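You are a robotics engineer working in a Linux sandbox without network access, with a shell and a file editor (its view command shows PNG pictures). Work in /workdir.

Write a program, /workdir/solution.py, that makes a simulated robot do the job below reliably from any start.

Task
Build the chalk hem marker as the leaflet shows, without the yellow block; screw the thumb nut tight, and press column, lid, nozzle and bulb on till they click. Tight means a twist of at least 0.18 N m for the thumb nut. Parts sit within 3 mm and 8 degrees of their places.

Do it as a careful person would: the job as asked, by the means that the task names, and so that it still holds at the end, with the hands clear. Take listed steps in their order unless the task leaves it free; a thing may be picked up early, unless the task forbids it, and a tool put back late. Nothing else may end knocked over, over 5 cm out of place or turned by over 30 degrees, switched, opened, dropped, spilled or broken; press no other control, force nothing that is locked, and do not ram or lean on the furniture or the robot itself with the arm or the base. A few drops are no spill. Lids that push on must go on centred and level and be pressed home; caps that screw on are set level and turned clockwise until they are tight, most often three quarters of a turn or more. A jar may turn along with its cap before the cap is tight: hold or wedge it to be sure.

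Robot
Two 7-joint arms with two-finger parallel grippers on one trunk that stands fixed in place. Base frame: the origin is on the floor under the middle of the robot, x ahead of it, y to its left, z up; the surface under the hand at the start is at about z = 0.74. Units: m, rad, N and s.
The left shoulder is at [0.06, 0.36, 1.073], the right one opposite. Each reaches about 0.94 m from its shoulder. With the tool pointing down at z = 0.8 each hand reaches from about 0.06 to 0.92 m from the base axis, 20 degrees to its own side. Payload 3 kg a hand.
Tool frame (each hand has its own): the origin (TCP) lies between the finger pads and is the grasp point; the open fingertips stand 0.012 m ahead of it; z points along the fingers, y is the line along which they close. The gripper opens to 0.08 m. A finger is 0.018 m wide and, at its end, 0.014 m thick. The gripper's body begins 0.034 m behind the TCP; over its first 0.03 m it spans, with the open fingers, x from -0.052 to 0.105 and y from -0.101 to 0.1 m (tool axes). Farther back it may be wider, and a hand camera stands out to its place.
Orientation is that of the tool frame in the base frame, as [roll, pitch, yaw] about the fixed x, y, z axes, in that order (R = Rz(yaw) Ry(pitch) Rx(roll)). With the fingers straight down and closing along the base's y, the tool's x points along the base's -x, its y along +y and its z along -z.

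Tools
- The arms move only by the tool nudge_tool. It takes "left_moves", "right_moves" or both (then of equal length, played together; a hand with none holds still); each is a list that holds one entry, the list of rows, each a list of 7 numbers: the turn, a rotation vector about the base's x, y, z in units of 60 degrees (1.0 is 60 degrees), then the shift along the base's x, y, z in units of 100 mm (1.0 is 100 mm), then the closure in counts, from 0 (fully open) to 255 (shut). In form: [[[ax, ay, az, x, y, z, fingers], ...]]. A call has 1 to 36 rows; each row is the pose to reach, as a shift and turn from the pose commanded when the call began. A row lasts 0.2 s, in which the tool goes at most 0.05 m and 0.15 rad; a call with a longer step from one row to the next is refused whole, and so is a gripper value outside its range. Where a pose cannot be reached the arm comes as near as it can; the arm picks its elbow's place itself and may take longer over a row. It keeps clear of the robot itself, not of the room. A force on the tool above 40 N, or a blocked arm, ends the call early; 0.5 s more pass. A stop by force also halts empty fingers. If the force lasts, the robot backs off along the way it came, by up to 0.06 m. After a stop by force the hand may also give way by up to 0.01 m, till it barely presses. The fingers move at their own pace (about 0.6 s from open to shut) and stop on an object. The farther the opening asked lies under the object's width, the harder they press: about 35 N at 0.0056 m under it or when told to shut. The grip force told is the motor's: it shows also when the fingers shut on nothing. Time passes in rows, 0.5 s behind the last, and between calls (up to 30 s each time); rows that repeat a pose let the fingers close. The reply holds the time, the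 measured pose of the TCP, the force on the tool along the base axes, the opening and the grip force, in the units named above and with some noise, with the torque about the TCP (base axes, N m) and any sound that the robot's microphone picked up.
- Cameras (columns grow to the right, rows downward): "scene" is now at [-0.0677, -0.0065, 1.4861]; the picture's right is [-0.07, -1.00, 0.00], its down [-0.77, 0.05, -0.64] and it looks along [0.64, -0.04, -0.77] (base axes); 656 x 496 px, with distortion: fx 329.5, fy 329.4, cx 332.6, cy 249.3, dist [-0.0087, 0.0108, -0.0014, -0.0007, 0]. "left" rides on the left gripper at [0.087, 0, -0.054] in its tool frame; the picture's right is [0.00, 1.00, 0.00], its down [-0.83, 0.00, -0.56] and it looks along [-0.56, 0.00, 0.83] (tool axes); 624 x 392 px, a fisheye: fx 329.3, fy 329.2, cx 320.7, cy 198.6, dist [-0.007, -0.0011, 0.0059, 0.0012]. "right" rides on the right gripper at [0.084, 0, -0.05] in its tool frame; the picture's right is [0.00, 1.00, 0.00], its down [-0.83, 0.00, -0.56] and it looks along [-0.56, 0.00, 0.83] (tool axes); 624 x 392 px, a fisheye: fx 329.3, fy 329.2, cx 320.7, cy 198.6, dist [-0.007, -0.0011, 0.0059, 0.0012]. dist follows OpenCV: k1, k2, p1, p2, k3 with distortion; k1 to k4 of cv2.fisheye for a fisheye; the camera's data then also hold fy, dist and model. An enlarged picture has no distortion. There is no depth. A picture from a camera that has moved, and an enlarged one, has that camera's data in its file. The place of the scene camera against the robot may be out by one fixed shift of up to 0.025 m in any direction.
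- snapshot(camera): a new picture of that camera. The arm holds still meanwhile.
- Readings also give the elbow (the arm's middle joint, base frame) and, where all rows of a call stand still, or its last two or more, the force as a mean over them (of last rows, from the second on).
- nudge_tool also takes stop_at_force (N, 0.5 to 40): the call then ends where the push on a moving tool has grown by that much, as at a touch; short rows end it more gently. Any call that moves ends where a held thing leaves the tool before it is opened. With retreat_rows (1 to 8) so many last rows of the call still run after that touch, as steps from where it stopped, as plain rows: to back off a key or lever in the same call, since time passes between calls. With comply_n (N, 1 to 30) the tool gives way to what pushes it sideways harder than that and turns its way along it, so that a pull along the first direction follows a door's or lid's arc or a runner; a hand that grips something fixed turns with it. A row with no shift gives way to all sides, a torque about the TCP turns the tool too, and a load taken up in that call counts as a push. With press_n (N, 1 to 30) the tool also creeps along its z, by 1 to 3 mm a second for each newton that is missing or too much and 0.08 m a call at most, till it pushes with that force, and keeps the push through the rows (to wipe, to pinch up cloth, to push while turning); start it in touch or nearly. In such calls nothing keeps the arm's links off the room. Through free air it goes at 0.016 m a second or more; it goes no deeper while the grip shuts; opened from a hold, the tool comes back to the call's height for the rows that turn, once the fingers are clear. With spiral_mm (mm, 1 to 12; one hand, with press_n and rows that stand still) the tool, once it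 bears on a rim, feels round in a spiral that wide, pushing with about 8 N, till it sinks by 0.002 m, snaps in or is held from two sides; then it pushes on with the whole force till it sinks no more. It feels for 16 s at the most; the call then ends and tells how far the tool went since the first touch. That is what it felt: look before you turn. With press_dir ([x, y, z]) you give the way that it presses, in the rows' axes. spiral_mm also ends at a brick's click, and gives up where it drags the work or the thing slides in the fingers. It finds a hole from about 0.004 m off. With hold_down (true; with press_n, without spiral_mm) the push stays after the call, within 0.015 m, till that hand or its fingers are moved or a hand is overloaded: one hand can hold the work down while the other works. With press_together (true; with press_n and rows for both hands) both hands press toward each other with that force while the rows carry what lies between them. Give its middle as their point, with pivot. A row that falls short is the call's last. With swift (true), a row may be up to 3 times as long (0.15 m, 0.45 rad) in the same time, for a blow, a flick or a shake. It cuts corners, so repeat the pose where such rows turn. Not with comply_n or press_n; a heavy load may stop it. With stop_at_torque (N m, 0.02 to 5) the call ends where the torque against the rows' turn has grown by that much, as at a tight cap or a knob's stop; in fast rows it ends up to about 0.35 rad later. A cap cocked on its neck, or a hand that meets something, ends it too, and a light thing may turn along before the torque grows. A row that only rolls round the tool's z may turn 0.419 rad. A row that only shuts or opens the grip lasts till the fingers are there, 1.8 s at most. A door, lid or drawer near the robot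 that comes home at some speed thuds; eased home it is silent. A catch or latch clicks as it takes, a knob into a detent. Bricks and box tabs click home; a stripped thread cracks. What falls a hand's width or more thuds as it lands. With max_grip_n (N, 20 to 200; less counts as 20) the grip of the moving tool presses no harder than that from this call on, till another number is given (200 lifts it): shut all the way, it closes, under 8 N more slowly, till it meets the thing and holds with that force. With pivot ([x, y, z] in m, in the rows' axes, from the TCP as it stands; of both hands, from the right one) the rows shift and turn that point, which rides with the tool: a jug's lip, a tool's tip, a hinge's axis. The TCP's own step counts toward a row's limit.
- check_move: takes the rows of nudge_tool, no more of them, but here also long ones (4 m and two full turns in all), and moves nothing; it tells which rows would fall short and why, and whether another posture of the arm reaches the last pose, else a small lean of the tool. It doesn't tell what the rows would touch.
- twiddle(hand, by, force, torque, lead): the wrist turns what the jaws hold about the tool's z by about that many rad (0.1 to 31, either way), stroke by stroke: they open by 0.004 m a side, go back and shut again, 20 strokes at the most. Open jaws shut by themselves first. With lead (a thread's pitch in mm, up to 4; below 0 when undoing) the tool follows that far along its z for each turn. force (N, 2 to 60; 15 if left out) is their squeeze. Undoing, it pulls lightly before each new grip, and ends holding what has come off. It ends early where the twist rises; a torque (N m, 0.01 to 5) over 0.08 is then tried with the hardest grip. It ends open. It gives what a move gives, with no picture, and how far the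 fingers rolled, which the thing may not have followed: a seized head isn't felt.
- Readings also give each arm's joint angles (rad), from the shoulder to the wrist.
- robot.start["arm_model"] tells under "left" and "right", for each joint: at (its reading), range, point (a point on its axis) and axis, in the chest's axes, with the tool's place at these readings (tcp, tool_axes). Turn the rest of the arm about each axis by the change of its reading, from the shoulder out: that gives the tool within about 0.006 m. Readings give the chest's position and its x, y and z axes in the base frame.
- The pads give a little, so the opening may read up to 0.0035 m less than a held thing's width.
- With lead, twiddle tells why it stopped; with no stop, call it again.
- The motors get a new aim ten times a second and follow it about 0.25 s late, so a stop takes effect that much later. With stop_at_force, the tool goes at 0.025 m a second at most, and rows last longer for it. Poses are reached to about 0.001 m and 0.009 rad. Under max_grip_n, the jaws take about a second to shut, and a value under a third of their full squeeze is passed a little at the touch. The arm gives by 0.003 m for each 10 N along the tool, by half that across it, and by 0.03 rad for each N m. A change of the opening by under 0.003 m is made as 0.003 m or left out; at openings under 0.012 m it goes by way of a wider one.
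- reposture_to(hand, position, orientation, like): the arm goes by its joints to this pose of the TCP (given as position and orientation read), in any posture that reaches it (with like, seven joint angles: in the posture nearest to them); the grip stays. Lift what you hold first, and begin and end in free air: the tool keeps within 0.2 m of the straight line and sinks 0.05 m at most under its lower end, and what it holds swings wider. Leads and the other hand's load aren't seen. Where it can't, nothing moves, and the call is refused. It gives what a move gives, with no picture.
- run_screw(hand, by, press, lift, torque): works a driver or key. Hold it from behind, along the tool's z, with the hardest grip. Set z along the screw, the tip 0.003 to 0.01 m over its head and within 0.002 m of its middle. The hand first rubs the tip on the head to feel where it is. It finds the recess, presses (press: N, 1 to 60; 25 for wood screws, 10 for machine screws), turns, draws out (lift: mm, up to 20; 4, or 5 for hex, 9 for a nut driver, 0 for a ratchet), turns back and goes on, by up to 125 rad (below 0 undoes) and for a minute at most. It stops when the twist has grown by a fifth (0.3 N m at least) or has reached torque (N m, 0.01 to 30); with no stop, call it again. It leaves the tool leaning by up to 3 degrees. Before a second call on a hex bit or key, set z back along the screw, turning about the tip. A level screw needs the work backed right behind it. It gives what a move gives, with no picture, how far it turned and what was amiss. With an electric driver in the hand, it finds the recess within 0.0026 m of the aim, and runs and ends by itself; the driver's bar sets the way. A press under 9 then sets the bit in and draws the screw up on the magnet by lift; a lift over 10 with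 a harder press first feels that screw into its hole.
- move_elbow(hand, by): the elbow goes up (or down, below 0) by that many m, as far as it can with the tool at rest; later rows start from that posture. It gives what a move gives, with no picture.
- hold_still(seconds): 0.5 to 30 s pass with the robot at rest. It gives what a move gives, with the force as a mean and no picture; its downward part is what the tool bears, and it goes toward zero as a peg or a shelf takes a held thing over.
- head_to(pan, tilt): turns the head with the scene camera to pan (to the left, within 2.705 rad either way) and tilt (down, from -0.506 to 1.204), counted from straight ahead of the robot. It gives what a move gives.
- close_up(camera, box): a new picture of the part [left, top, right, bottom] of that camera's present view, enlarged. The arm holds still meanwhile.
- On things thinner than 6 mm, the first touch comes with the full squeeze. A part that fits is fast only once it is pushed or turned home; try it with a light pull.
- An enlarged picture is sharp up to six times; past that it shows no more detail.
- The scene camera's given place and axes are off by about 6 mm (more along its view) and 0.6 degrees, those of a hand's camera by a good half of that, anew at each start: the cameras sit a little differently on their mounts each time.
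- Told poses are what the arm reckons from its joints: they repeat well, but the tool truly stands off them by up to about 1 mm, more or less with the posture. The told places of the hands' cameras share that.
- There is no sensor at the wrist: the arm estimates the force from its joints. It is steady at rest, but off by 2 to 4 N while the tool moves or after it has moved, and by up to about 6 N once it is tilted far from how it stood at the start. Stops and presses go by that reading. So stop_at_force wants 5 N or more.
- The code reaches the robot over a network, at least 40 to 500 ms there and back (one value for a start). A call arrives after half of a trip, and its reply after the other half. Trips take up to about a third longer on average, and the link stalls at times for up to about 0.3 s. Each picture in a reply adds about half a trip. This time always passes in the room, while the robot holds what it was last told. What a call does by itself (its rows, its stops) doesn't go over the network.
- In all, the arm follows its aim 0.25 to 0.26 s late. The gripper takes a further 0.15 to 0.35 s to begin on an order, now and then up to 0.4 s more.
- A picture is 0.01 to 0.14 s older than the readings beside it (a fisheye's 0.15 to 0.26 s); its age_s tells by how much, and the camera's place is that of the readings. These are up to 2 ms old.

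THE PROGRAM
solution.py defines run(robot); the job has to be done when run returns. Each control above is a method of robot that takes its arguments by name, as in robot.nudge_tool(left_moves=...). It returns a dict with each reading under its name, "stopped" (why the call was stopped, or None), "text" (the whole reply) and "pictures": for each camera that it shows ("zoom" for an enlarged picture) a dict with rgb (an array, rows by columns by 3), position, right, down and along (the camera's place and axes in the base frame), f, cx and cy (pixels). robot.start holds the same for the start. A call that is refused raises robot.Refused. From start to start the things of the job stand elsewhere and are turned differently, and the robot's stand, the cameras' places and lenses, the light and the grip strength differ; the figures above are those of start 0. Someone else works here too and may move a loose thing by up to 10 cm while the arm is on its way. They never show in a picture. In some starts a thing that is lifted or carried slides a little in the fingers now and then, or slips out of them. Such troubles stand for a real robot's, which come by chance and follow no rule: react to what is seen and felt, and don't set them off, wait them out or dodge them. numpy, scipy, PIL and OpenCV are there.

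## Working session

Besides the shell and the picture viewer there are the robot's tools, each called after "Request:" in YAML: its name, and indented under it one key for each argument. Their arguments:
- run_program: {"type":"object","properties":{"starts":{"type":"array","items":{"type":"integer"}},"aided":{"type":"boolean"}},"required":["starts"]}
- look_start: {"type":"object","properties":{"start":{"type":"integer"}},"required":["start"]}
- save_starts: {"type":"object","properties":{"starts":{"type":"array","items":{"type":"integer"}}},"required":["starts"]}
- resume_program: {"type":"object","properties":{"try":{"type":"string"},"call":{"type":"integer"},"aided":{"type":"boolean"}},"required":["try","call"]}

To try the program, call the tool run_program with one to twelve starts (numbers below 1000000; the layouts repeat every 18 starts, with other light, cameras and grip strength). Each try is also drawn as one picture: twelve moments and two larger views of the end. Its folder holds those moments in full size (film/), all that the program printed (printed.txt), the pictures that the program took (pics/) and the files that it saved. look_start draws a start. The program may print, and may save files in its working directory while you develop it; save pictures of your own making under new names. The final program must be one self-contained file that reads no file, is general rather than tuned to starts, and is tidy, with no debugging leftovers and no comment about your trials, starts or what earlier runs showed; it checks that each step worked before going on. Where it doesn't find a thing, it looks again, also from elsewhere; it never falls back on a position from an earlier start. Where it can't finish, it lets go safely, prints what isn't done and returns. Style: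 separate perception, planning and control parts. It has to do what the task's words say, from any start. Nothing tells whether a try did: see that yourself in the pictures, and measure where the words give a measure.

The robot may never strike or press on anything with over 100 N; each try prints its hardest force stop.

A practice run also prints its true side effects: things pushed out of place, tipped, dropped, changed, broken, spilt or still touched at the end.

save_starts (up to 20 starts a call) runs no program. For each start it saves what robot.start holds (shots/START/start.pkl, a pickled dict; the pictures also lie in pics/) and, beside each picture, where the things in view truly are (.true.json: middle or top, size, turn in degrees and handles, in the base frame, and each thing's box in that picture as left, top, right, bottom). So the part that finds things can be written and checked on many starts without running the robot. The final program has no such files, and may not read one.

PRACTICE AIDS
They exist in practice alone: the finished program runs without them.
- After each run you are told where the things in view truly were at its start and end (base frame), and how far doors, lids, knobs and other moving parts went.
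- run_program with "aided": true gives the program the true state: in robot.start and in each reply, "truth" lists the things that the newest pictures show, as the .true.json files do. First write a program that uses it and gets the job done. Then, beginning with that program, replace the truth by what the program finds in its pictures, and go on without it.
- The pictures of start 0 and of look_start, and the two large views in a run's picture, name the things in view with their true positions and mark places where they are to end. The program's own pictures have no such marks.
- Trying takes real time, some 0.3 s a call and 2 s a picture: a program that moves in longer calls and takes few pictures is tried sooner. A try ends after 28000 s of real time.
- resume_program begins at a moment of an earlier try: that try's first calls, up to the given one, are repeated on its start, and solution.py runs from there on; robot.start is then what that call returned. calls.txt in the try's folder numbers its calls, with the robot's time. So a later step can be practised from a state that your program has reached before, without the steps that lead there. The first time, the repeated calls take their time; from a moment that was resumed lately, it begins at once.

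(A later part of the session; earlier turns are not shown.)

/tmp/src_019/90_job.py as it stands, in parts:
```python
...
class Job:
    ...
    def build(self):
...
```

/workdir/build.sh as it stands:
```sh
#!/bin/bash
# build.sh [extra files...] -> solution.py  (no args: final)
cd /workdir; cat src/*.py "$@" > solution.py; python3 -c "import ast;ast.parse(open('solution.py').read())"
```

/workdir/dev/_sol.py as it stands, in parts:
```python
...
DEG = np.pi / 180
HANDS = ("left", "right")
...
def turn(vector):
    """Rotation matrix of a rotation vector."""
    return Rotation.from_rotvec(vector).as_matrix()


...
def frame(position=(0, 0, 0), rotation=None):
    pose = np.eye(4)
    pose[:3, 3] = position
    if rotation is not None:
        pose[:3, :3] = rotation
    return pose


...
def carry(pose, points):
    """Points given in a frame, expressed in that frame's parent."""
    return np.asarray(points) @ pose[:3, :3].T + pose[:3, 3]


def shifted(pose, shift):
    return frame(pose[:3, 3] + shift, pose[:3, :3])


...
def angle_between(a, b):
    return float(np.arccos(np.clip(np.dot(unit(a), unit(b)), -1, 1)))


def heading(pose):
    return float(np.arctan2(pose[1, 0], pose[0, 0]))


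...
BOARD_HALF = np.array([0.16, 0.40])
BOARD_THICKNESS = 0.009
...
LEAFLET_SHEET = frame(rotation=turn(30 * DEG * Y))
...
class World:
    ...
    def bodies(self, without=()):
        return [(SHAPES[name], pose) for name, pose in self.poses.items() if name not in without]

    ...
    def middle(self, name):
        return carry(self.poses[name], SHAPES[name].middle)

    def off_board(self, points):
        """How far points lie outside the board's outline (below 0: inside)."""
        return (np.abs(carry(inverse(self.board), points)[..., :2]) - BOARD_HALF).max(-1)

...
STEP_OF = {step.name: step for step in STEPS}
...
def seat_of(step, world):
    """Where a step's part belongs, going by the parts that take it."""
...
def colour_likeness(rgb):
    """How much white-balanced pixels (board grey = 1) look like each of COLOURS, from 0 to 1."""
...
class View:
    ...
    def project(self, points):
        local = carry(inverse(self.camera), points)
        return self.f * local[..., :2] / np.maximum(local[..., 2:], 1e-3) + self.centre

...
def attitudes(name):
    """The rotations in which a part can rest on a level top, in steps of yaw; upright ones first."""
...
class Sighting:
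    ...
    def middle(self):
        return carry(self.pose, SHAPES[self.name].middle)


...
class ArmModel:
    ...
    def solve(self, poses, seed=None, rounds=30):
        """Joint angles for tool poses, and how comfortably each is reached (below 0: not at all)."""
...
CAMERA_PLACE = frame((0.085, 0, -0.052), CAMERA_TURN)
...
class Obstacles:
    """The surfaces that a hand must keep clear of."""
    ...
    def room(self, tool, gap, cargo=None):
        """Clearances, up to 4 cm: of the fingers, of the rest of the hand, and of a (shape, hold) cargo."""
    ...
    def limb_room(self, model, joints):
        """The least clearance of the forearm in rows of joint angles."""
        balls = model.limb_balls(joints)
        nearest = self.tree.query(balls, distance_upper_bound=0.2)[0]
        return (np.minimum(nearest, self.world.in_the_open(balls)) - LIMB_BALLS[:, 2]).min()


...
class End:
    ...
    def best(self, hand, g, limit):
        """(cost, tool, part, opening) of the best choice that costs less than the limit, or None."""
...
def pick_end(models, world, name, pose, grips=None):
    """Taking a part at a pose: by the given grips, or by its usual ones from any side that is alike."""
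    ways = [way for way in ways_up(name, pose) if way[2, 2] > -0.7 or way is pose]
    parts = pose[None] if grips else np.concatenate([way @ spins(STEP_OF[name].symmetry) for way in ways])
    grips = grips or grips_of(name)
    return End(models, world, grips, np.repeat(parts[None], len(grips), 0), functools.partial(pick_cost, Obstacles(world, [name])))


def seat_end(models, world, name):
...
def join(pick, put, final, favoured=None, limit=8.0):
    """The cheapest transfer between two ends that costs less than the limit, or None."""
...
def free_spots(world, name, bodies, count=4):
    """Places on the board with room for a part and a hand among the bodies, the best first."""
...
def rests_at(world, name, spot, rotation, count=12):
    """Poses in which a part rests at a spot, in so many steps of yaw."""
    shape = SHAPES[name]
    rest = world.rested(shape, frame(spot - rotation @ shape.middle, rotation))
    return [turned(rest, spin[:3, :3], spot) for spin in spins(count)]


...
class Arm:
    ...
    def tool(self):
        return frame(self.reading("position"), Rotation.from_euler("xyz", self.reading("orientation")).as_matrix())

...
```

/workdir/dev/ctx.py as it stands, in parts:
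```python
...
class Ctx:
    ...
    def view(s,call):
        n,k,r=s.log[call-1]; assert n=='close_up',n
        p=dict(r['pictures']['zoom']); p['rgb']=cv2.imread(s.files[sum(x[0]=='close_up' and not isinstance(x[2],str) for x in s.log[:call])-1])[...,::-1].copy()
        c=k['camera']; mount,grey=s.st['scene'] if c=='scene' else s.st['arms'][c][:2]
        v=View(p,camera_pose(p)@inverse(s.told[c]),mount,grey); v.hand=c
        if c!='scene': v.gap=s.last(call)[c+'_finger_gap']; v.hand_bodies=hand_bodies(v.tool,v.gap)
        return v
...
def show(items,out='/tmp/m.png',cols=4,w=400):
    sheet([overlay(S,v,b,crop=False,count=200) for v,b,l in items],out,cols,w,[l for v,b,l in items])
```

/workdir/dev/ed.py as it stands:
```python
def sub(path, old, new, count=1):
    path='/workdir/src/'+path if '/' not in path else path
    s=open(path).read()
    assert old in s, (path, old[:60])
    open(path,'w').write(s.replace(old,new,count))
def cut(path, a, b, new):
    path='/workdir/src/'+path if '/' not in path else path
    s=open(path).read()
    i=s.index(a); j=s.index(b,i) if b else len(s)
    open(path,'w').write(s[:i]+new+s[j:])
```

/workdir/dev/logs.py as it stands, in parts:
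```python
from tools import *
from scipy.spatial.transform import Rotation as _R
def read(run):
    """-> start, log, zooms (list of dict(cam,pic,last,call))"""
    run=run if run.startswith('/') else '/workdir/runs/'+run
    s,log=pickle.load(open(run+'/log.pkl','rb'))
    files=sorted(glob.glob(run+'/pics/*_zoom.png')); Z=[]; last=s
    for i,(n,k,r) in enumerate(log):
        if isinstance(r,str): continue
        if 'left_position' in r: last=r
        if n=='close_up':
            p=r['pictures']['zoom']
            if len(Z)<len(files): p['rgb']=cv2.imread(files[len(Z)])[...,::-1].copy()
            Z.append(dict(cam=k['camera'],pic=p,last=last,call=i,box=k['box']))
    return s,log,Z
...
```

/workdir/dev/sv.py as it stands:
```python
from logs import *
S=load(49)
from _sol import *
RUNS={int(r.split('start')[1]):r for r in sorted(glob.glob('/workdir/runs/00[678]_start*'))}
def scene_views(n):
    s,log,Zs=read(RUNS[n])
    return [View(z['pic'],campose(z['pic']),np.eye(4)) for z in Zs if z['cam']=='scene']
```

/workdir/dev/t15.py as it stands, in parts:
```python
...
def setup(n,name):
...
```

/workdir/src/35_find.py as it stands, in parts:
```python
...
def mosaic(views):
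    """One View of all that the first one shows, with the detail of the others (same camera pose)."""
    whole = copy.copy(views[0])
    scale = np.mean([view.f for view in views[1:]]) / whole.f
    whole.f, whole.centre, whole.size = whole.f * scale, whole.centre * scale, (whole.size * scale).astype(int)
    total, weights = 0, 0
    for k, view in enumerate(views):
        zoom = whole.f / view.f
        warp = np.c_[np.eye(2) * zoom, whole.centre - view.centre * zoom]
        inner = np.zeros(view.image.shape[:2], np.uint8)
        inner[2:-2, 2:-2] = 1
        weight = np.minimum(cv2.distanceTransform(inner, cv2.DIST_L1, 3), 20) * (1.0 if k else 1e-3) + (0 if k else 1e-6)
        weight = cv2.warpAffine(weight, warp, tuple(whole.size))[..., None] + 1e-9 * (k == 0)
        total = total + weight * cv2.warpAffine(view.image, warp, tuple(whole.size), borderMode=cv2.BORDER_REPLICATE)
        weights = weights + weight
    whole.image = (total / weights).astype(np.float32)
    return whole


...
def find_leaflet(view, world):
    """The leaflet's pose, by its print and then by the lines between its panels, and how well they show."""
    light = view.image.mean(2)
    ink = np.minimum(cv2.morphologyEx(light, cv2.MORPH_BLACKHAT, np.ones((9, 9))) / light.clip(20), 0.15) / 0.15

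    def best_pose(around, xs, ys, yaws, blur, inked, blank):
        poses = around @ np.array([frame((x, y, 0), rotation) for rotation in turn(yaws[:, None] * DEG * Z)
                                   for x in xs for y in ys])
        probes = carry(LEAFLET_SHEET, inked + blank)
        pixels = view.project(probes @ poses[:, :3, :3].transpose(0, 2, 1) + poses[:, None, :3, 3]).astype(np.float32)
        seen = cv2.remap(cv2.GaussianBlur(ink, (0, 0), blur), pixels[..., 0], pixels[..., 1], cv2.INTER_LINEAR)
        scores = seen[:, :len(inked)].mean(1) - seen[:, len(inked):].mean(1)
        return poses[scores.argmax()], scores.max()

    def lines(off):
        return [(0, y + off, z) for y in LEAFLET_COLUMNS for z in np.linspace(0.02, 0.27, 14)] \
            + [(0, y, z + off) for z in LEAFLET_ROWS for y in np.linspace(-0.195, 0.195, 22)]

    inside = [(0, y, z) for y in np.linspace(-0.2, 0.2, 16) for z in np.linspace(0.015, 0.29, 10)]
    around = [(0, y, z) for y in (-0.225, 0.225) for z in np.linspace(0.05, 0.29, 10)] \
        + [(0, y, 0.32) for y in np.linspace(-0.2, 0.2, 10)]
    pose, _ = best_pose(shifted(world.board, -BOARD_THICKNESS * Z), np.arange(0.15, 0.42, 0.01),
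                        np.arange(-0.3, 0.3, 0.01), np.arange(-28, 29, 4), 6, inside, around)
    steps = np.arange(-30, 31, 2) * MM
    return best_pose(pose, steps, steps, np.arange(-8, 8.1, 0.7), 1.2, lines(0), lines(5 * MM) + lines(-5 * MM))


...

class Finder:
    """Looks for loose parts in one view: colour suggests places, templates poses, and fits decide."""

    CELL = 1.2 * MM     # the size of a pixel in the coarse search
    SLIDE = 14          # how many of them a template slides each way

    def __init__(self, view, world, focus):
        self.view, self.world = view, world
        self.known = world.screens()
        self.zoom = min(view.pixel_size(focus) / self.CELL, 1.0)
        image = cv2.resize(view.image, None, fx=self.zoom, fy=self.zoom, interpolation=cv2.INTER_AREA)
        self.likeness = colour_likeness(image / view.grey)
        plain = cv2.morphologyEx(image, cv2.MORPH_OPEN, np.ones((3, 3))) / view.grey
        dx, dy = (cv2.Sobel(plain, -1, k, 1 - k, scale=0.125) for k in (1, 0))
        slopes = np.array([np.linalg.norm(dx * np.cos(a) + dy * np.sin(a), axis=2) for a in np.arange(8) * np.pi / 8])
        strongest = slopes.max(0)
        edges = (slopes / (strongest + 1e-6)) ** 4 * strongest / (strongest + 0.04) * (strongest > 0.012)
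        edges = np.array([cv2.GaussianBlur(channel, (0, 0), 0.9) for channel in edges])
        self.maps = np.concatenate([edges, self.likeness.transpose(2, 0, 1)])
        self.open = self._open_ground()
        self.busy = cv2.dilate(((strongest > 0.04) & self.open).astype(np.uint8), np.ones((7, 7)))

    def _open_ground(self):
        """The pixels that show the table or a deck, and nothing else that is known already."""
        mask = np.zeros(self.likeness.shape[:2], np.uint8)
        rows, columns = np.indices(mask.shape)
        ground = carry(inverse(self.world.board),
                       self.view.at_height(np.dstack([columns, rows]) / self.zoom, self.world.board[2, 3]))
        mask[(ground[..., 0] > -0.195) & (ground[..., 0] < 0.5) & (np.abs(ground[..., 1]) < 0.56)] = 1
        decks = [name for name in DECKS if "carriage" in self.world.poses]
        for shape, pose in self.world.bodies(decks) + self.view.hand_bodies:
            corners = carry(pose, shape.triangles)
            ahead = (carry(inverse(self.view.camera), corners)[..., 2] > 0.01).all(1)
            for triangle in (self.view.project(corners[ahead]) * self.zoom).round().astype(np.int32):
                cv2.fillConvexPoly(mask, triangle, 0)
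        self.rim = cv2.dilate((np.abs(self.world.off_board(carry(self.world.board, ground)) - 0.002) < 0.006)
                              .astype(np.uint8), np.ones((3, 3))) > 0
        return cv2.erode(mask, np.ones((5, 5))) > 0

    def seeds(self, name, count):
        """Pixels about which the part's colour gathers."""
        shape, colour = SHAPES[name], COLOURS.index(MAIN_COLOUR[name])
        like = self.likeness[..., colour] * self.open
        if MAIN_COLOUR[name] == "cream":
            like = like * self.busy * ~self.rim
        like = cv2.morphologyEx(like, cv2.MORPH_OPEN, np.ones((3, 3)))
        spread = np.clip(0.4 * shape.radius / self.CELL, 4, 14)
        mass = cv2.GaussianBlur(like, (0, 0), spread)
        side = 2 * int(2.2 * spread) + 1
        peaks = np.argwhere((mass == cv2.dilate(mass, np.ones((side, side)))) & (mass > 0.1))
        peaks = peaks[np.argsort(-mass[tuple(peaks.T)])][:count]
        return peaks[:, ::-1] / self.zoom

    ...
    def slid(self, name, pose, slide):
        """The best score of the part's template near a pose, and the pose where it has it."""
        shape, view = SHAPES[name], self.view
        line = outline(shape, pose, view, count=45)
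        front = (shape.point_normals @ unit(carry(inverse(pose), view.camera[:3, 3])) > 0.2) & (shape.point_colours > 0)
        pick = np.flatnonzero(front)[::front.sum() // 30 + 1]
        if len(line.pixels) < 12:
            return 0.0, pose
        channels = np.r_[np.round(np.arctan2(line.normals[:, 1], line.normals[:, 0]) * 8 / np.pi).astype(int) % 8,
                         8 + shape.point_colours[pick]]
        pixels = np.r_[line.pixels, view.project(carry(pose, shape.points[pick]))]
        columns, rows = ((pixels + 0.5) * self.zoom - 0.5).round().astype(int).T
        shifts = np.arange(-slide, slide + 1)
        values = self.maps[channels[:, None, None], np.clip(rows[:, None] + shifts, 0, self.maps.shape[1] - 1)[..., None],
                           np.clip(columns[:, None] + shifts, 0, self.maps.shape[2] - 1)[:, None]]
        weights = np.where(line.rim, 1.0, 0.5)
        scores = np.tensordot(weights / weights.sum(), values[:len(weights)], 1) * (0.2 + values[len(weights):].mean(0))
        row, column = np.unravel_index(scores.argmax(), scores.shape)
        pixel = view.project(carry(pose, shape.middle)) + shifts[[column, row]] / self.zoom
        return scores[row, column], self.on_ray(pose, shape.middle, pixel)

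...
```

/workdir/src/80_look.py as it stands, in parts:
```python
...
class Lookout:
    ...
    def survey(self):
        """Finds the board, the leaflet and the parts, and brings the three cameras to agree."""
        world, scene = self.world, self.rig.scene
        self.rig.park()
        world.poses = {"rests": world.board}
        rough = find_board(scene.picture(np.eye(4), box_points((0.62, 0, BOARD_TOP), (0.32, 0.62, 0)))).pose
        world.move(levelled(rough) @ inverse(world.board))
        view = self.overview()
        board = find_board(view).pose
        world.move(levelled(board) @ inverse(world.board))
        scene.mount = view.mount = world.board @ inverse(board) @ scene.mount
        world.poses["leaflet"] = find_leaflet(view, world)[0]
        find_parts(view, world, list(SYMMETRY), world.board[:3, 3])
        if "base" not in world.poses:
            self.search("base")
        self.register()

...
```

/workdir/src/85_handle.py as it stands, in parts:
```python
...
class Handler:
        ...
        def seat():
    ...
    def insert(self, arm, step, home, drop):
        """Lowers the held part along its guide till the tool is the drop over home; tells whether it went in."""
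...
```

```bash
cd /workdir/dev; export OMP_NUM_THREADS=1 OPENBLAS_NUM_THREADS=1; head -30 t15.py; cat t23.py
```

```text
from logs import *
S=load(60)
from _sol import *
np.set_printoptions(linewidth=200,legacy='1.25',suppress=True)
W=pickle.load(open('worlds.pkl','rb'))
def setup(n,name):
    st=pickle.load(open('/workdir/shots/%d/start.pkl'%n,'rb'))
    models={h:ArmModel(st['arm_model'][h],np.array(st['chest position'])) for h in HANDS}
    w=World(W[n][0]); w.poses.update(W[n][1])
    for step in STEPS:
        if step.name==name: break
        w.poses[step.name]=seat_of(step,w); w.built.append(step.name)
    return models,w
if __name__=='__main__':
  for a in sys.argv[1:]:
    n,name=a.split(':'); n=int(n); name=[k for k in STEP_OF if k.startswith(name)][0]
    models,w=setup(n,name); pose=w.poses[name]
    print('==',n,name,'mid',w.middle(name).round(3),'in board',carry(inverse(w.board),w.middle(name)).round(3),'z',pose[:3,2].round(2),'y',pose[:3,1].round(2),'low',(carry(pose,SHAPES[name].corners)[:,2]).min().round(4),'base',w.middle('base').round(2))
    own=carry(pose,SHAPES[name].points)
    print('  near',{o:round(cKDTree(carry(w.poses[o],SHAPES[o].points)).query(own)[0].min()*1e3) for o in w.poses if o!=name and cKDTree(carry(w.poses[o],SHAPES[o].points)).query(own)[0].min()<0.06})
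    pick=pick_end(models,w,name,pose); seat=seat_end(models,w,name)
    for h in HANDS:
        fin=[g for g in range(len(pick.grips)) if np.isfinite(pick.bounds[h][g].min())]
        ok=[g for g in fin if pick.best(h,g,20)]
        oks=[g for g in range(len(pick.grips)) if np.isfinite(seat.bounds[h][g].min()) and seat.best(h,g,20)]
        lean=lambda g:round(angle_between(pick.grips[g].tool[:3,2],-Z)/DEG)
        print('  ',h,'bounds ok',len(fin),'of',len(pick.grips),'pick ok',len(ok),sorted({lean(g) for g in ok}),'seat ok',sorted({lean(g) for g in oks}),'both',len(set(ok)&set(oks)))
        if fin and not ok:
            ob=Obstacles(w,[name]); R=[]
            for g in fin:
"""coverage: parts dropped at awkward places"""
from logs import *
S=load(60)
from _sol import *
from multiprocessing import Pool
np.set_printoptions(linewidth=200,legacy='1.25',suppress=True)
W=pickle.load(open('worlds.pkl','rb'))
def setup(n,name):
    st=pickle.load(open('/workdir/shots/%d/start.pkl'%n,'rb'))
    models={h:ArmModel(st['arm_model'][h],np.array(st['chest position'])) for h in HANDS}
    w=World(W[n][0]); w.poses.update(W[n][1])
    for step in STEPS:
        if step.name==name: break
        w.poses[step.name]=seat_of(step,w); w.built.append(step.name)
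    return models,w
def place(seed):
    r=np.random.default_rng(seed); n=int(r.integers(18)); name=r.choice(['bulb','bulb','pipe','pipe','nozzle','nozzle','sieve','lid','jar','nut','sleeve','red block','blue block','column'])
    name=str(name); models,w=setup(n,name); kind=['leaflet','marker','deck'][seed%3]; sh=SHAPES[name]
    A=attitudes(name); others=Obstacles(w,[name]); tree=cKDTree(np.concatenate([carry(p,s.points) for s,p in w.bodies([name])]))
    for _ in range(4000):
        R=turn(r.uniform(0,6.3)*Z)@A[r.integers(len(A))]
        if kind=='leaflet': spot=carry(w.poses['leaflet'],(r.uniform(-.05,0),r.uniform(-.22,.22),0))
        else: spot=carry(w.poses['base'],(r.uniform(-.12,.12),r.uniform(-.1,.1),0))
        P=w.rested(sh,frame(spot-R@sh.middle,R))
        if kind=='deck':
            if np.any(np.abs(carry(inverse(w.poses['base']),spot)[:2])>(.065,.04)): continue
            P=shifted(P,(BASE_TOP*MM+0.0012)*Z)
        elif np.all(np.abs(carry(inverse(w.poses['base']),spot)[:2])<(.08,.055)): continue
        d=tree.query(carry(P,sh.points))[0].min()
        if kind=='deck':
            t2=cKDTree(np.concatenate([carry(p,s.points) for s,p in w.bodies([name,'base'])])); 
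            if t2.query(carry(P,sh.points))[0].min()<0.003: continue
            P=shifted(P,-0.0012*Z)
        elif not 0.003<d<0.010: continue
        if poise(name,[P],w)[0]>0.95: w.poses[name]=P; return n,name,kind,models,w
    return n,name,kind,None,None
def job(seed):
    n,name,kind,models,w=place(seed)
    if w is None: return None
    t0=time.time(); chain=[]; mid=w.middle(name).round(2); up=w.poses[name][2,2].round(1)
    for k in range(4):
        t=plan_transfer(models,w,name)
        if not t: chain.append('NONE'); break
        chain.append(('rough' if t.grip.give>0.003 and t.grip.give==0.5*t.grip.width else 'final' if t.final else 'put')+'%.1f'%t.cost)
        if t.final: break
        w.poses[name]=w.rested(SHAPES[name],settled(name,t.goal))
    return '%d L%d %s %s %s up%s %s %.0fs'%(seed,n,name,kind,mid,up,' '.join(chain),time.time()-t0)
if __name__=='__main__':
    with Pool(2) as p:
        for r in p.imap_unordered(job,[int(a) for a in sys.argv[2:]] if sys.argv[1]=='l' else range(int(sys.argv[1]),int(sys.argv[2]))):
            if r: print(r,flush=True)
```

```bash
cd /workdir/dev; export OMP_NUM_THREADS=1 OPENBLAS_NUM_THREADS=1; cat > t32.py <<'E'
from t15 import *
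name='pipe'
side=[r for r in attitudes(name) if abs(r[2,0])>0.9][0]
for n in range(18):
    models,w=setup(n,name); out=[]
    spot=free_spots(w,name,w.bodies([name]))[0]
    w.poses[name]=rests_at(w,name,spot,side,4)[n%4]
    t0=time.time(); t=join(pick_end(models,w,name,w.poses[name]),seat_end(models,w,name),True,limit=12)
    print(n,'yaw %.0f'%(heading(w.poses['base'])/DEG),w.middle('base').round(2),spot.round(2),t and (t.hand,round(t.cost,1),round(angle_between(t.grip.tool[:3,2],-Z)/DEG),(t.grip.tool[:3,3]*1e3).round(1),'drop %.0f'%((t.goal-seat_of(STEP_OF[name],w))[2,3]*1e3),'cam z %.2f'%carry(t.goal@t.grip.tool,CAMERA_PLACE[:3,3])[2]),'%.0fs'%(time.time()-t0),flush=True)
E
timeout 550 python3 t32.py
```

```text
0 yaw -90 [ 0.59 -0.03  0.76] [ 0.49 -0.21  0.75] ('right', 4.4, 80, array([ 8.9,  0. , 21.6]), 'drop 0', 'cam z 0.98') 1s
1 yaw -91 [0.68 0.06 0.76] [ 0.52 -0.16  0.75] ('left', 4.9, 80, array([ 8.9,  0. , 21.6]), 'drop 0', 'cam z 0.98') 1s
2 yaw -89 [ 0.64 -0.08  0.76] [ 0.5  -0.24  0.75] ('right', 4.5, 80, array([ 8.9,  0. , 21.6]), 'drop 0', 'cam z 0.98') 1s
3 yaw -90 [0.53 0.01 0.76] [ 0.45 -0.19  0.75] ('right', 4.4, 80, array([ 8.9,  0. , 21.6]), 'drop 0', 'cam z 0.98') 1s
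4 yaw -91 [ 0.58 -0.05  0.76] [ 0.5  -0.25  0.75] ('right', 4.4, 80, array([ 8.9,  0. , 21.6]), 'drop 0', 'cam z 0.98') 1s
5 yaw -91 [0.74 0.06 0.76] [ 0.57 -0.16  0.75] ('left', 4.9, 80, array([ 8.9,  0. , 21.6]), 'drop 0', 'cam z 0.98') 1s
6 yaw -23 [ 0.68 -0.08  0.76] [ 0.53 -0.22  0.75] None 0s
7 yaw 32 [0.56 0.03 0.76] [ 0.49 -0.17  0.75] None 0s
8 yaw 103 [0.62 0.06 0.76] [ 0.49 -0.17  0.75] ('right', 4.5, 80, array([ 8.9,  0. , 21.6]), 'drop 0', 'cam z 0.98') 1s
9 yaw -90 [ 0.59 -0.04  0.76] [ 0.49 -0.22  0.75] ('left', 6.0, 80, array([ 8.9,  0. , 21.6]), 'drop 0', 'cam z 0.98') 1s
10 yaw -91 [0.68 0.05 0.76] [ 0.52 -0.17  0.75] ('left', 5.1, 80, array([ 8.9,  0. , 21.6]), 'drop 0', 'cam z 0.98') 1s
11 yaw -90 [0.59 0.01 0.76] [ 0.49 -0.17  0.75] ('right', 4.9, 68, array([10.2,  0. , 20.1]), 'drop 3', 'cam z 0.99') 1s
12 yaw -87 [ 0.54 -0.04  0.76] [ 0.44 -0.22  0.75] ('right', 4.4, 80, array([ 8.9,  0. , 21.6]), 'drop 0', 'cam z 0.98') 1s
13 yaw -88 [0.69 0.12 0.76] [ 0.54 -0.17  0.75] ('left', 5.0, 80, array([ 8.9,  0. , 21.6]), 'drop 0', 'cam z 0.98') 1s
14 yaw -90 [ 0.54 -0.01  0.76] [ 0.46 -0.25  0.75] ('right', 4.8, 80, array([ 8.9,  0. , 21.6]), 'drop 0', 'cam z 0.98') 1s
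15 yaw -87 [ 0.54 -0.05  0.76] [ 0.49 -0.25  0.75] ('right', 4.4, 80, array([ 8.9,  0. , 21.6]), 'drop 0', 'cam z 0.98') 1s
16 yaw -90 [ 0.73 -0.05  0.76] [ 0.57 -0.19  0.75] ('left', 5.2, 80, array([ 8.9,  0. , 21.6]), 'drop 0', 'cam z 0.98') 1s
17 yaw -90 [ 0.59 -0.04  0.76] [ 0.49 -0.22  0.75] ('left', 6.0, 80, array([ 8.9,  0. , 21.6]), 'drop 0', 'cam z 0.98') 1s
```

```bash
cd /workdir/dev; export OMP_NUM_THREADS=1 OPENBLAS_NUM_THREADS=1; cat > t33.py <<'E'
from t15 import *
import collections
name='pipe'
side=[r for r in attitudes(name) if abs(r[2,0])>0.9][0]
for n in (6,7):
    models,w=setup(n,name); seat=seat_end(models,w,name); G=seat.grips
    lean=lambda g:round(angle_between(G[g].tool[:3,2],-Z)/DEG)
    ends=[g for g in range(len(G)) if G[g].width>0.05]
    ob=Obstacles(w,[name])
    for h in HANDS:
        print(n,h,'bounds',collections.Counter((lean(g),int(np.sign(G[g].tool[2,0]))) for g in ends if np.isfinite(seat.bounds[h][g].min())))
        print('   ok',collections.Counter((lean(g),int(np.sign(G[g].tool[2,0]))) for g in ends if seat.best(h,g,20)))
        g=[g for g in ends if lean(g)==68 and G[g].tool[2,0]>0][0]
        for k in range(2):
            T=seat.tools[g,k]; j,c=models[h].solve(T); print('   ',T[:3,2].round(2),j[0].round(2),c.round(2),np.round(ob.room(T,0.061),3),round(ob.limb_room(models[h],j),3))
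E
timeout 550 python3 t33.py
```

```text
6 left bounds Counter({(45, -1): 28, (45, 1): 28, (33, -1): 27, (22, -1): 27, (12, -1): 27, (12, 1): 27, (22, 1): 27, (33, 1): 27, (0, 0): 8})
   ok Counter({(12, -1): 17, (12, 1): 17, (22, -1): 13, (22, 1): 13, (33, -1): 11, (33, 1): 11, (45, -1): 10, (45, 1): 10, (0, 0): 4})
    [-0.85  0.36 -0.38] [ 1.16  1.65  1.5   0.52  2.    3.   -2.33] [-1.] [0.002 0.    0.04 ] 0.173
    [ 0.86 -0.36 -0.37] [ 1.03  0.93 -0.37  1.85  0.36 -0.4  -2.97] [-1.] [0.002 0.022 0.04 ] 0.08
6 right bounds Counter({(68, 1): 30, (56, 1): 29, (45, 1): 28, (33, -1): 27, (22, -1): 27, (12, -1): 27, (12, 1): 27, (22, 1): 27, (33, 1): 27, (45, -1): 15, (0, 0): 8})
   ok Counter({(12, -1): 17, (12, 1): 17, (22, -1): 13, (22, 1): 13, (33, -1): 11, (33, 1): 11, (45, 1): 10, (68, 1): 10, (56, 1): 9, (45, -1): 5, (0, 0): 4})
    [-0.85  0.36 -0.38] [-0.04  1.65 -1.5   0.52 -2.    2.91 -3.69] [-1.] [0.002 0.    0.04 ] 0.044
    [ 0.86 -0.36 -0.37] [ 0.62  0.57 -0.03  1.95 -1.8   0.92 -0.66] [0.1] [0.002 0.022 0.04 ] 0.188
7 left bounds Counter({(90, -1): 31, (90, 1): 31, (68, -1): 30, (68, 1): 30, (80, -1): 29, (56, -1): 29, (56, 1): 29, (80, 1): 29, (45, -1): 28, (45, 1): 28, (33, -1): 27, (22, -1): 27, (12, -1): 27, (12, 1): 27, (22, 1): 27, (33, 1): 27, (0, 0): 8})
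   ok Counter({(12, -1): 17, (12, 1): 17, (22, -1): 13, (22, 1): 13, (80, 1): 13, (33, -1): 11, (33, 1): 11, (45, 1): 10, (68, 1): 10, (45, -1): 9, (56, 1): 9, (56, -1): 8, (90, 1): 7, (68, -1): 4, (0, 0): 4})
    [-0.78 -0.5  -0.38] [0.16 0.91 0.21 1.35 0.69 1.74 0.73] [0.64] [0.002 0.    0.04 ] 0.124
    [ 0.78  0.5  -0.37] [ 0.8   0.51  0.05  2.04 -1.5   1.19 -0.64] [0.4] [0.002 0.022 0.04 ] 0.19
7 right bounds Counter({(33, -1): 27, (22, -1): 27, (12, -1): 27, (12, 1): 27, (22, 1): 27, (33, 1): 27, (0, 0): 8})
   ok Counter({(12, -1): 17, (12, 1): 17, (22, -1): 13, (22, 1): 13, (33, -1): 11, (33, 1): 11, (0, 0): 4})
    [-0.78 -0.5  -0.38] [ 0.18  1.65 -1.5   0.52 -2.    3.   -3.91] [-1.] [0.002 0.    0.04 ] 0.094
    [ 0.78  0.5  -0.37] [ 0.72  0.6  -0.02  2.42  0.14 -0.4  -3.15] [-1.] [0.002 0.022 0.04 ] 0.116
```

```bash
cd /workdir; export OMP_NUM_THREADS=1 OPENBLAS_NUM_THREADS=1; cat > /tmp/e9.py <<'E'
import sys; sys.path.insert(0,'/workdir/dev')
from ed import *
f='35_find.py'
cut(f,'''        poses = around @ np.array([frame((x, y, 0), rotation)''','''    def lines(off)''','''        soft, found = cv2.GaussianBlur(ink, (0, 0), blur), []
        shifts = np.array([(x, y, 0) for x in xs for y in ys])
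        for rotation in turn(yaws[:, None] * DEG * Z):
            probes = carry(around, shifts[:, None] + carry(LEAFLET_SHEET, inked + blank) @ rotation.T)
            pixels = view.project(probes).astype(np.float32)
            seen = cv2.remap(soft, pixels[..., 0], pixels[..., 1], cv2.INTER_LINEAR)
            scores = seen[:, :len(inked)].mean(1) - seen[:, len(inked):].mean(1)
            found.append((scores.max(), around @ frame(shifts[scores.argmax()], rotation)))
        return max(found, key=lambda entry: entry[0])[1]

''')
sub(f,'''    pose, _ = best_pose(shifted(world.board, -BOARD_THICKNESS * Z), np.arange(0.15, 0.42, 0.01),
                        np.arange(-0.3, 0.3, 0.01), np.arange(-28, 29, 4), 6, inside, around)''','''    pose = best_pose(shifted(world.board, -BOARD_THICKNESS * Z), np.arange(0.15, 0.42, 0.01),
                     np.arange(-0.3, 0.3, 0.01), np.arange(-28, 29, 4), 6, inside, around)''')
sub(f,"and then by the lines between its panels, and how well they show.","and then by the lines between its panels.")
sub('80_look.py',"find_leaflet(view, world)[0]","find_leaflet(view, world)")
E
python3 /tmp/e9.py; cd dev; timeout 550 python3 t34.py 020_start18
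```

```text
imports (77, 77)
module (97, 97)
log (101, 101)
1 nudge_tool (103, 103)
3 close_up (106, 107)
4 close_up (117, 120)
7 close_up (125, 125)
8 close_up (129, 129)
9 close_up (133, 133)
11 nudge_tool (145, 516)
```

```bash
cd /workdir/dev; export OMP_NUM_THREADS=1 OPENBLAS_NUM_THREADS=1; sed -e 's/^S.Job(R()).build()//' t34.py > t35.py; cat >> t35.py <<'E'
import threading,traceback
main=threading.get_ident()
def watch():
    top=150
    while True:
        time.sleep(0.01); r=rss()[0]
        if r>top+25:
            top=r; print('  RSS',r,' < '.join('%s:%d'%(f.name,f.lineno) for f in traceback.extract_stack(sys._current_frames()[main])[::-1][:5]),flush=True)
threading.Thread(target=watch,daemon=True).start()
S.Job(R()).build()
E
timeout 200 python3 t35.py 020_start18 | tail -22
```

```text
module (98, 97)
log (101, 101)
1 nudge_tool (103, 103)
3 close_up (106, 107)
4 close_up (117, 120)
7 close_up (125, 125)
8 close_up (129, 129)
9 close_up (133, 133)
10 close_up (137, 137)
  RSS 180 mosaic:770 < overview:2191 < survey:2202 < persist:2746 < build:2730
  RSS 214 mosaic:770 < overview:2191 < survey:2202 < persist:2746 < build:2730
  RSS 240 mosaic:770 < overview:2191 < survey:2202 < persist:2746 < build:2730
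  RSS 268 mosaic:770 < overview:2191 < survey:2202 < persist:2746 < build:2730
  RSS 298 __init__:929 < find_parts:1076 < survey:2207 < persist:2746 < build:2730
  RSS 324 __init__:929 < find_parts:1076 < survey:2207 < persist:2746 < build:2730
  RSS 351 __init__:931 < find_parts:1076 < survey:2207 < persist:2746 < build:2730
  RSS 381 __init__:932 < find_parts:1076 < survey:2207 < persist:2746 < build:2730
  RSS 420 __init__:933 < find_parts:1076 < survey:2207 < persist:2746 < build:2730
  RSS 446 _open_ground:942 < __init__:934 < find_parts:1076 < survey:2207 < persist:2746
  RSS 482 rays:549 < at_height:552 < _open_ground:942 < __init__:934 < find_parts:1076
  RSS 517 at_height:553 < _open_ground:942 < __init__:934 < find_parts:1076 < survey:2207
11 nudge_tool (145, 517)
```

```bash
cd /workdir; export OMP_NUM_THREADS=1 OPENBLAS_NUM_THREADS=1; cat > /tmp/e10.py <<'E'
import sys; sys.path.insert(0,'/workdir/dev')
from ed import *
f='35_find.py'
cut(f,'''        self.likeness = colour_likeness(image / view.grey)''','''    def _open_ground(self):''','''        self.open, self.rim = self._open_ground(image.shape[:2])
        edges, strongest = edge_maps(cv2.morphologyEx(image, cv2.MORPH_OPEN, np.ones((3, 3))) / view.grey)
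        self.maps = np.concatenate([edges, colour_likeness(image / view.grey).transpose(2, 0, 1)])
        self.busy = cv2.dilate(((strongest > 0.04) & self.open).astype(np.uint8), np.ones((7, 7)))

''')
sub(f,'''    def _open_ground(self):
        """The pixels that show the table or a deck, and nothing else that is known already."""
        mask = np.zeros(self.likeness.shape[:2], np.uint8)
''','''    def _open_ground(self, size):
        """The pixels that show the table or a deck and nothing else that is known, and those of the board's rim."""
        mask = np.zeros(size, np.uint8)
''')
cut(f,'''        self.rim = cv2.dilate((np.abs(self.world.off_board(carry''','''    def seeds(''','''        rim = np.abs((np.abs(ground[..., :2]) - BOARD_HALF).max(-1) - 0.002) < 0.006
        return cv2.erode(mask, np.ones((5, 5))) > 0, cv2.dilate(rim.astype(np.uint8), np.ones((3, 3))) > 0

''')
sub(f,"like = self.likeness[..., colour] * self.open","like = self.maps[EDGE_WAYS + colour] * self.open")
sub(f,'''        channels = np.r_[np.round(np.arctan2(line.normals[:, 1], line.normals[:, 0]) * 8 / np.pi).astype(int) % 8,
                         8 + shape.point_colours[pick]]''','''        ways = np.round(np.arctan2(line.normals[:, 1], line.normals[:, 0]) * EDGE_WAYS / np.pi).astype(int)
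        channels = np.r_[ways % EDGE_WAYS, EDGE_WAYS + shape.point_colours[pick]]''')
sub(f,'''class Finder:''','''EDGE_WAYS = 8       # the directions that the coarse search tells apart


def edge_maps(image):
    """For each direction, how much each pixel lies on an edge across it; and each pixel's steepest slope."""
    dx, dy = (cv2.Sobel(image, -1, k, 1 - k, scale=0.125) for k in (1, 0))
    angles = np.linspace(0, np.pi, EDGE_WAYS, endpoint=False, dtype=np.float32)
    slopes = [np.linalg.norm(dx * np.cos(angle) + dy * np.sin(angle), axis=2) for angle in angles]
    strongest = np.max(slopes, 0)
    weight = strongest / (strongest + 0.04) * (strongest > 0.012)
    return [cv2.GaussianBlur((slope / (strongest + 1e-6)) ** 4 * weight, (0, 0), 0.9) for slope in slopes], strongest


class Finder:''')
sub(f,'''        weight = np.minimum(cv2.distanceTransform(inner, cv2.DIST_L1, 3), 20) * (1.0 if k else 1e-3) + (0 if k else 1e-6)
        weight = cv2.warpAffine(weight, warp, tuple(whole.size))[..., None] + 1e-9 * (k == 0)
''','''        weight = np.minimum(cv2.distanceTransform(inner, cv2.DIST_L1, 3), 20)
        weight = cv2.warpAffine(weight, warp, tuple(whole.size))[..., None] if k else 0.02
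''')
sub(f,"    whole.image = (total / weights).astype(np.float32)","    whole.image = total / weights")
E
python3 /tmp/e10.py; grep -n "likeness" src/35_find.py src/80_look.py | cut -c1-140; cd dev; timeout 100 python3 t35.py 020_start18 | tail -8; cat t7.py | head -30
```

```text
src/35_find.py:150:    fill = colour_likeness(inside)[0, np.arange(seen.sum()), shape.point_colours[pick[seen]]].mean()
src/35_find.py:159:        spill = np.mean(colour_likeness(outside)[..., COLOURS.index(MAIN_COLOUR[name])] * no_shadow)
src/35_find.py:189:        self.maps = np.concatenate([edges, colour_likeness(image / view.grey).transpose(2, 0, 1)])
  RSS 179 mosaic:770 < overview:2197 < survey:2208 < persist:2752 < build:2736
  RSS 205 mosaic:766 < overview:2197 < survey:2208 < persist:2752 < build:2736
  RSS 232 mosaic:770 < overview:2197 < survey:2208 < persist:2752 < build:2736
  RSS 258 mosaic:770 < overview:2197 < survey:2208 < persist:2752 < build:2736
  RSS 300 __init__:941 < find_parts:1082 < survey:2213 < persist:2752 < build:2736
11 nudge_tool (200, 326)
  RSS 331 carry:61 < off_board:328 < floor:332 < in_the_open:337 < posture_costs:1678
22 nudge_tool (159, 338)
from sv import *
from multiprocessing import Pool
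NAMES={'hem marker base':'base','blue gauge block':'blue block','red gauge block':'red block','yellow gauge block':'yellow block','marker carriage':'carriage','top sleeve':'sleeve','chalk jar':'jar','chalk sieve':'sieve','feed pipe':'pipe','scale column':'column','thumb nut':'nut','jar lid':'lid','fan nozzle':'nozzle','puffer bulb':'bulb'}
D=pickle.load(open('scenes.pkl','rb'))
def getview(n):
    v=View.__new__(View); v.__dict__.update(D[n][0]); v.image=v.image.astype(np.float32); w=World(D[n][1]); w.poses['leaflet']=D[n][2]; return v,w
def job(n):
    cv2.setNumThreads(1)
    v,w=getview(n); t=time.time(); ALL=[]; got=find_parts(v,w,list(SYMMETRY),w.board[:3,3]); T={NAMES[k]:o for k,o in truth_of(n).items() if k in NAMES}
    line='%d (%.0fs)'%(n,time.time()-t)
    for name in SYMMETRY:
        mid=lambda s:carry(s.pose,SHAPES[name].middle)
        wrong=max([s.score for s in ALL if s.name==name and np.linalg.norm(mid(s)-T[name]['centre'])>.02]+[0])
        if name not in got: line+=' [%s MISSING %s]'%(name,[round(s.score,2) for s in ALL if s.name==name]); continue
        s=got[name]; e=np.linalg.norm(mid(s)-T[name]['centre'])*1e3; dt=angle_between(s.pose[:3,2],Z)/DEG-T[name]['tilt']
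        bad=e>(6 if name!='carriage' else 12) or abs(dt)>8 or s.score<.55 or wrong>s.score-.15
        if bad:
            for q in [s]+[q for q in ALL if q.name==name and q.score==wrong and wrong>s.score-.15]:
                cv2.imwrite('tmp/%02d_%s_%.2f.png'%(n,name.split()[0],q.score),cv2.resize(overlay(S,v,[(SHAPES[name],q.pose)],2,count=90),(200,200))[...,::-1])
        if bad: line+=' [%s e%.0f dt%.0f %.2f/%.2f]'%(name,e,dt,s.score,wrong)
    print(line,flush=True)
    w.poses.update({k:s.pose for k,s in got.items()})
    return n,w.board,w.poses
if __name__=='__main__':
    import os; os.system('rm -rf tmp; mkdir tmp')
    ns=[int(a) for a in sys.argv[1:]] or range(18)
    try: W=pickle.load(open('worlds.pkl','rb'))
    except: W={}
    for n,b,p in Pool(2).map(job,ns): W[n]=(b,p)
    pickle.dump(W,open('worlds.pkl','wb'))
```

```bash
cd /workdir; export OMP_NUM_THREADS=1 OPENBLAS_NUM_THREADS=1; ./build.sh dev/tail.py; python3 dev/undefined.py | head -8; cd dev; cp worlds.pkl /tmp/worlds.bak; timeout 550 python3 t7.py 2>&1 | tail -20; cp /tmp/worlds.bak worlds.pkl
```

```text
undefined REC in NOTE
undefined REC in DRAW
undefined REC in _do_marked
unused ['SOUND', '_RESUME_HOOK', '_tb', 'side']
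unused methods ['_RESUME_HOOK']
unknown attrs []
0 (11s) [pipe e1 dt12 0.89/0.00]
3 (11s)
1 (10s) [blue block e3 dt80 0.44/0.00]
4 (10s) [nut e8 dt1 0.37/0.00]
2 (10s)
5 (10s) [pipe e8 dt-7 0.76/0.00]
9 (10s)
6 (10s)
10 (9s)
7 (10s) [pipe e4 dt158 0.56/0.00]
11 (10s) [pipe e8 dt64 0.67/0.00]
8 (10s)
12 (10s) [pipe e4 dt12 0.71/0.00]
15 (10s) [sleeve e1 dt86 0.53/0.00]
13 (10s)
16 (10s)
17 (10s)
14 (11s)
```

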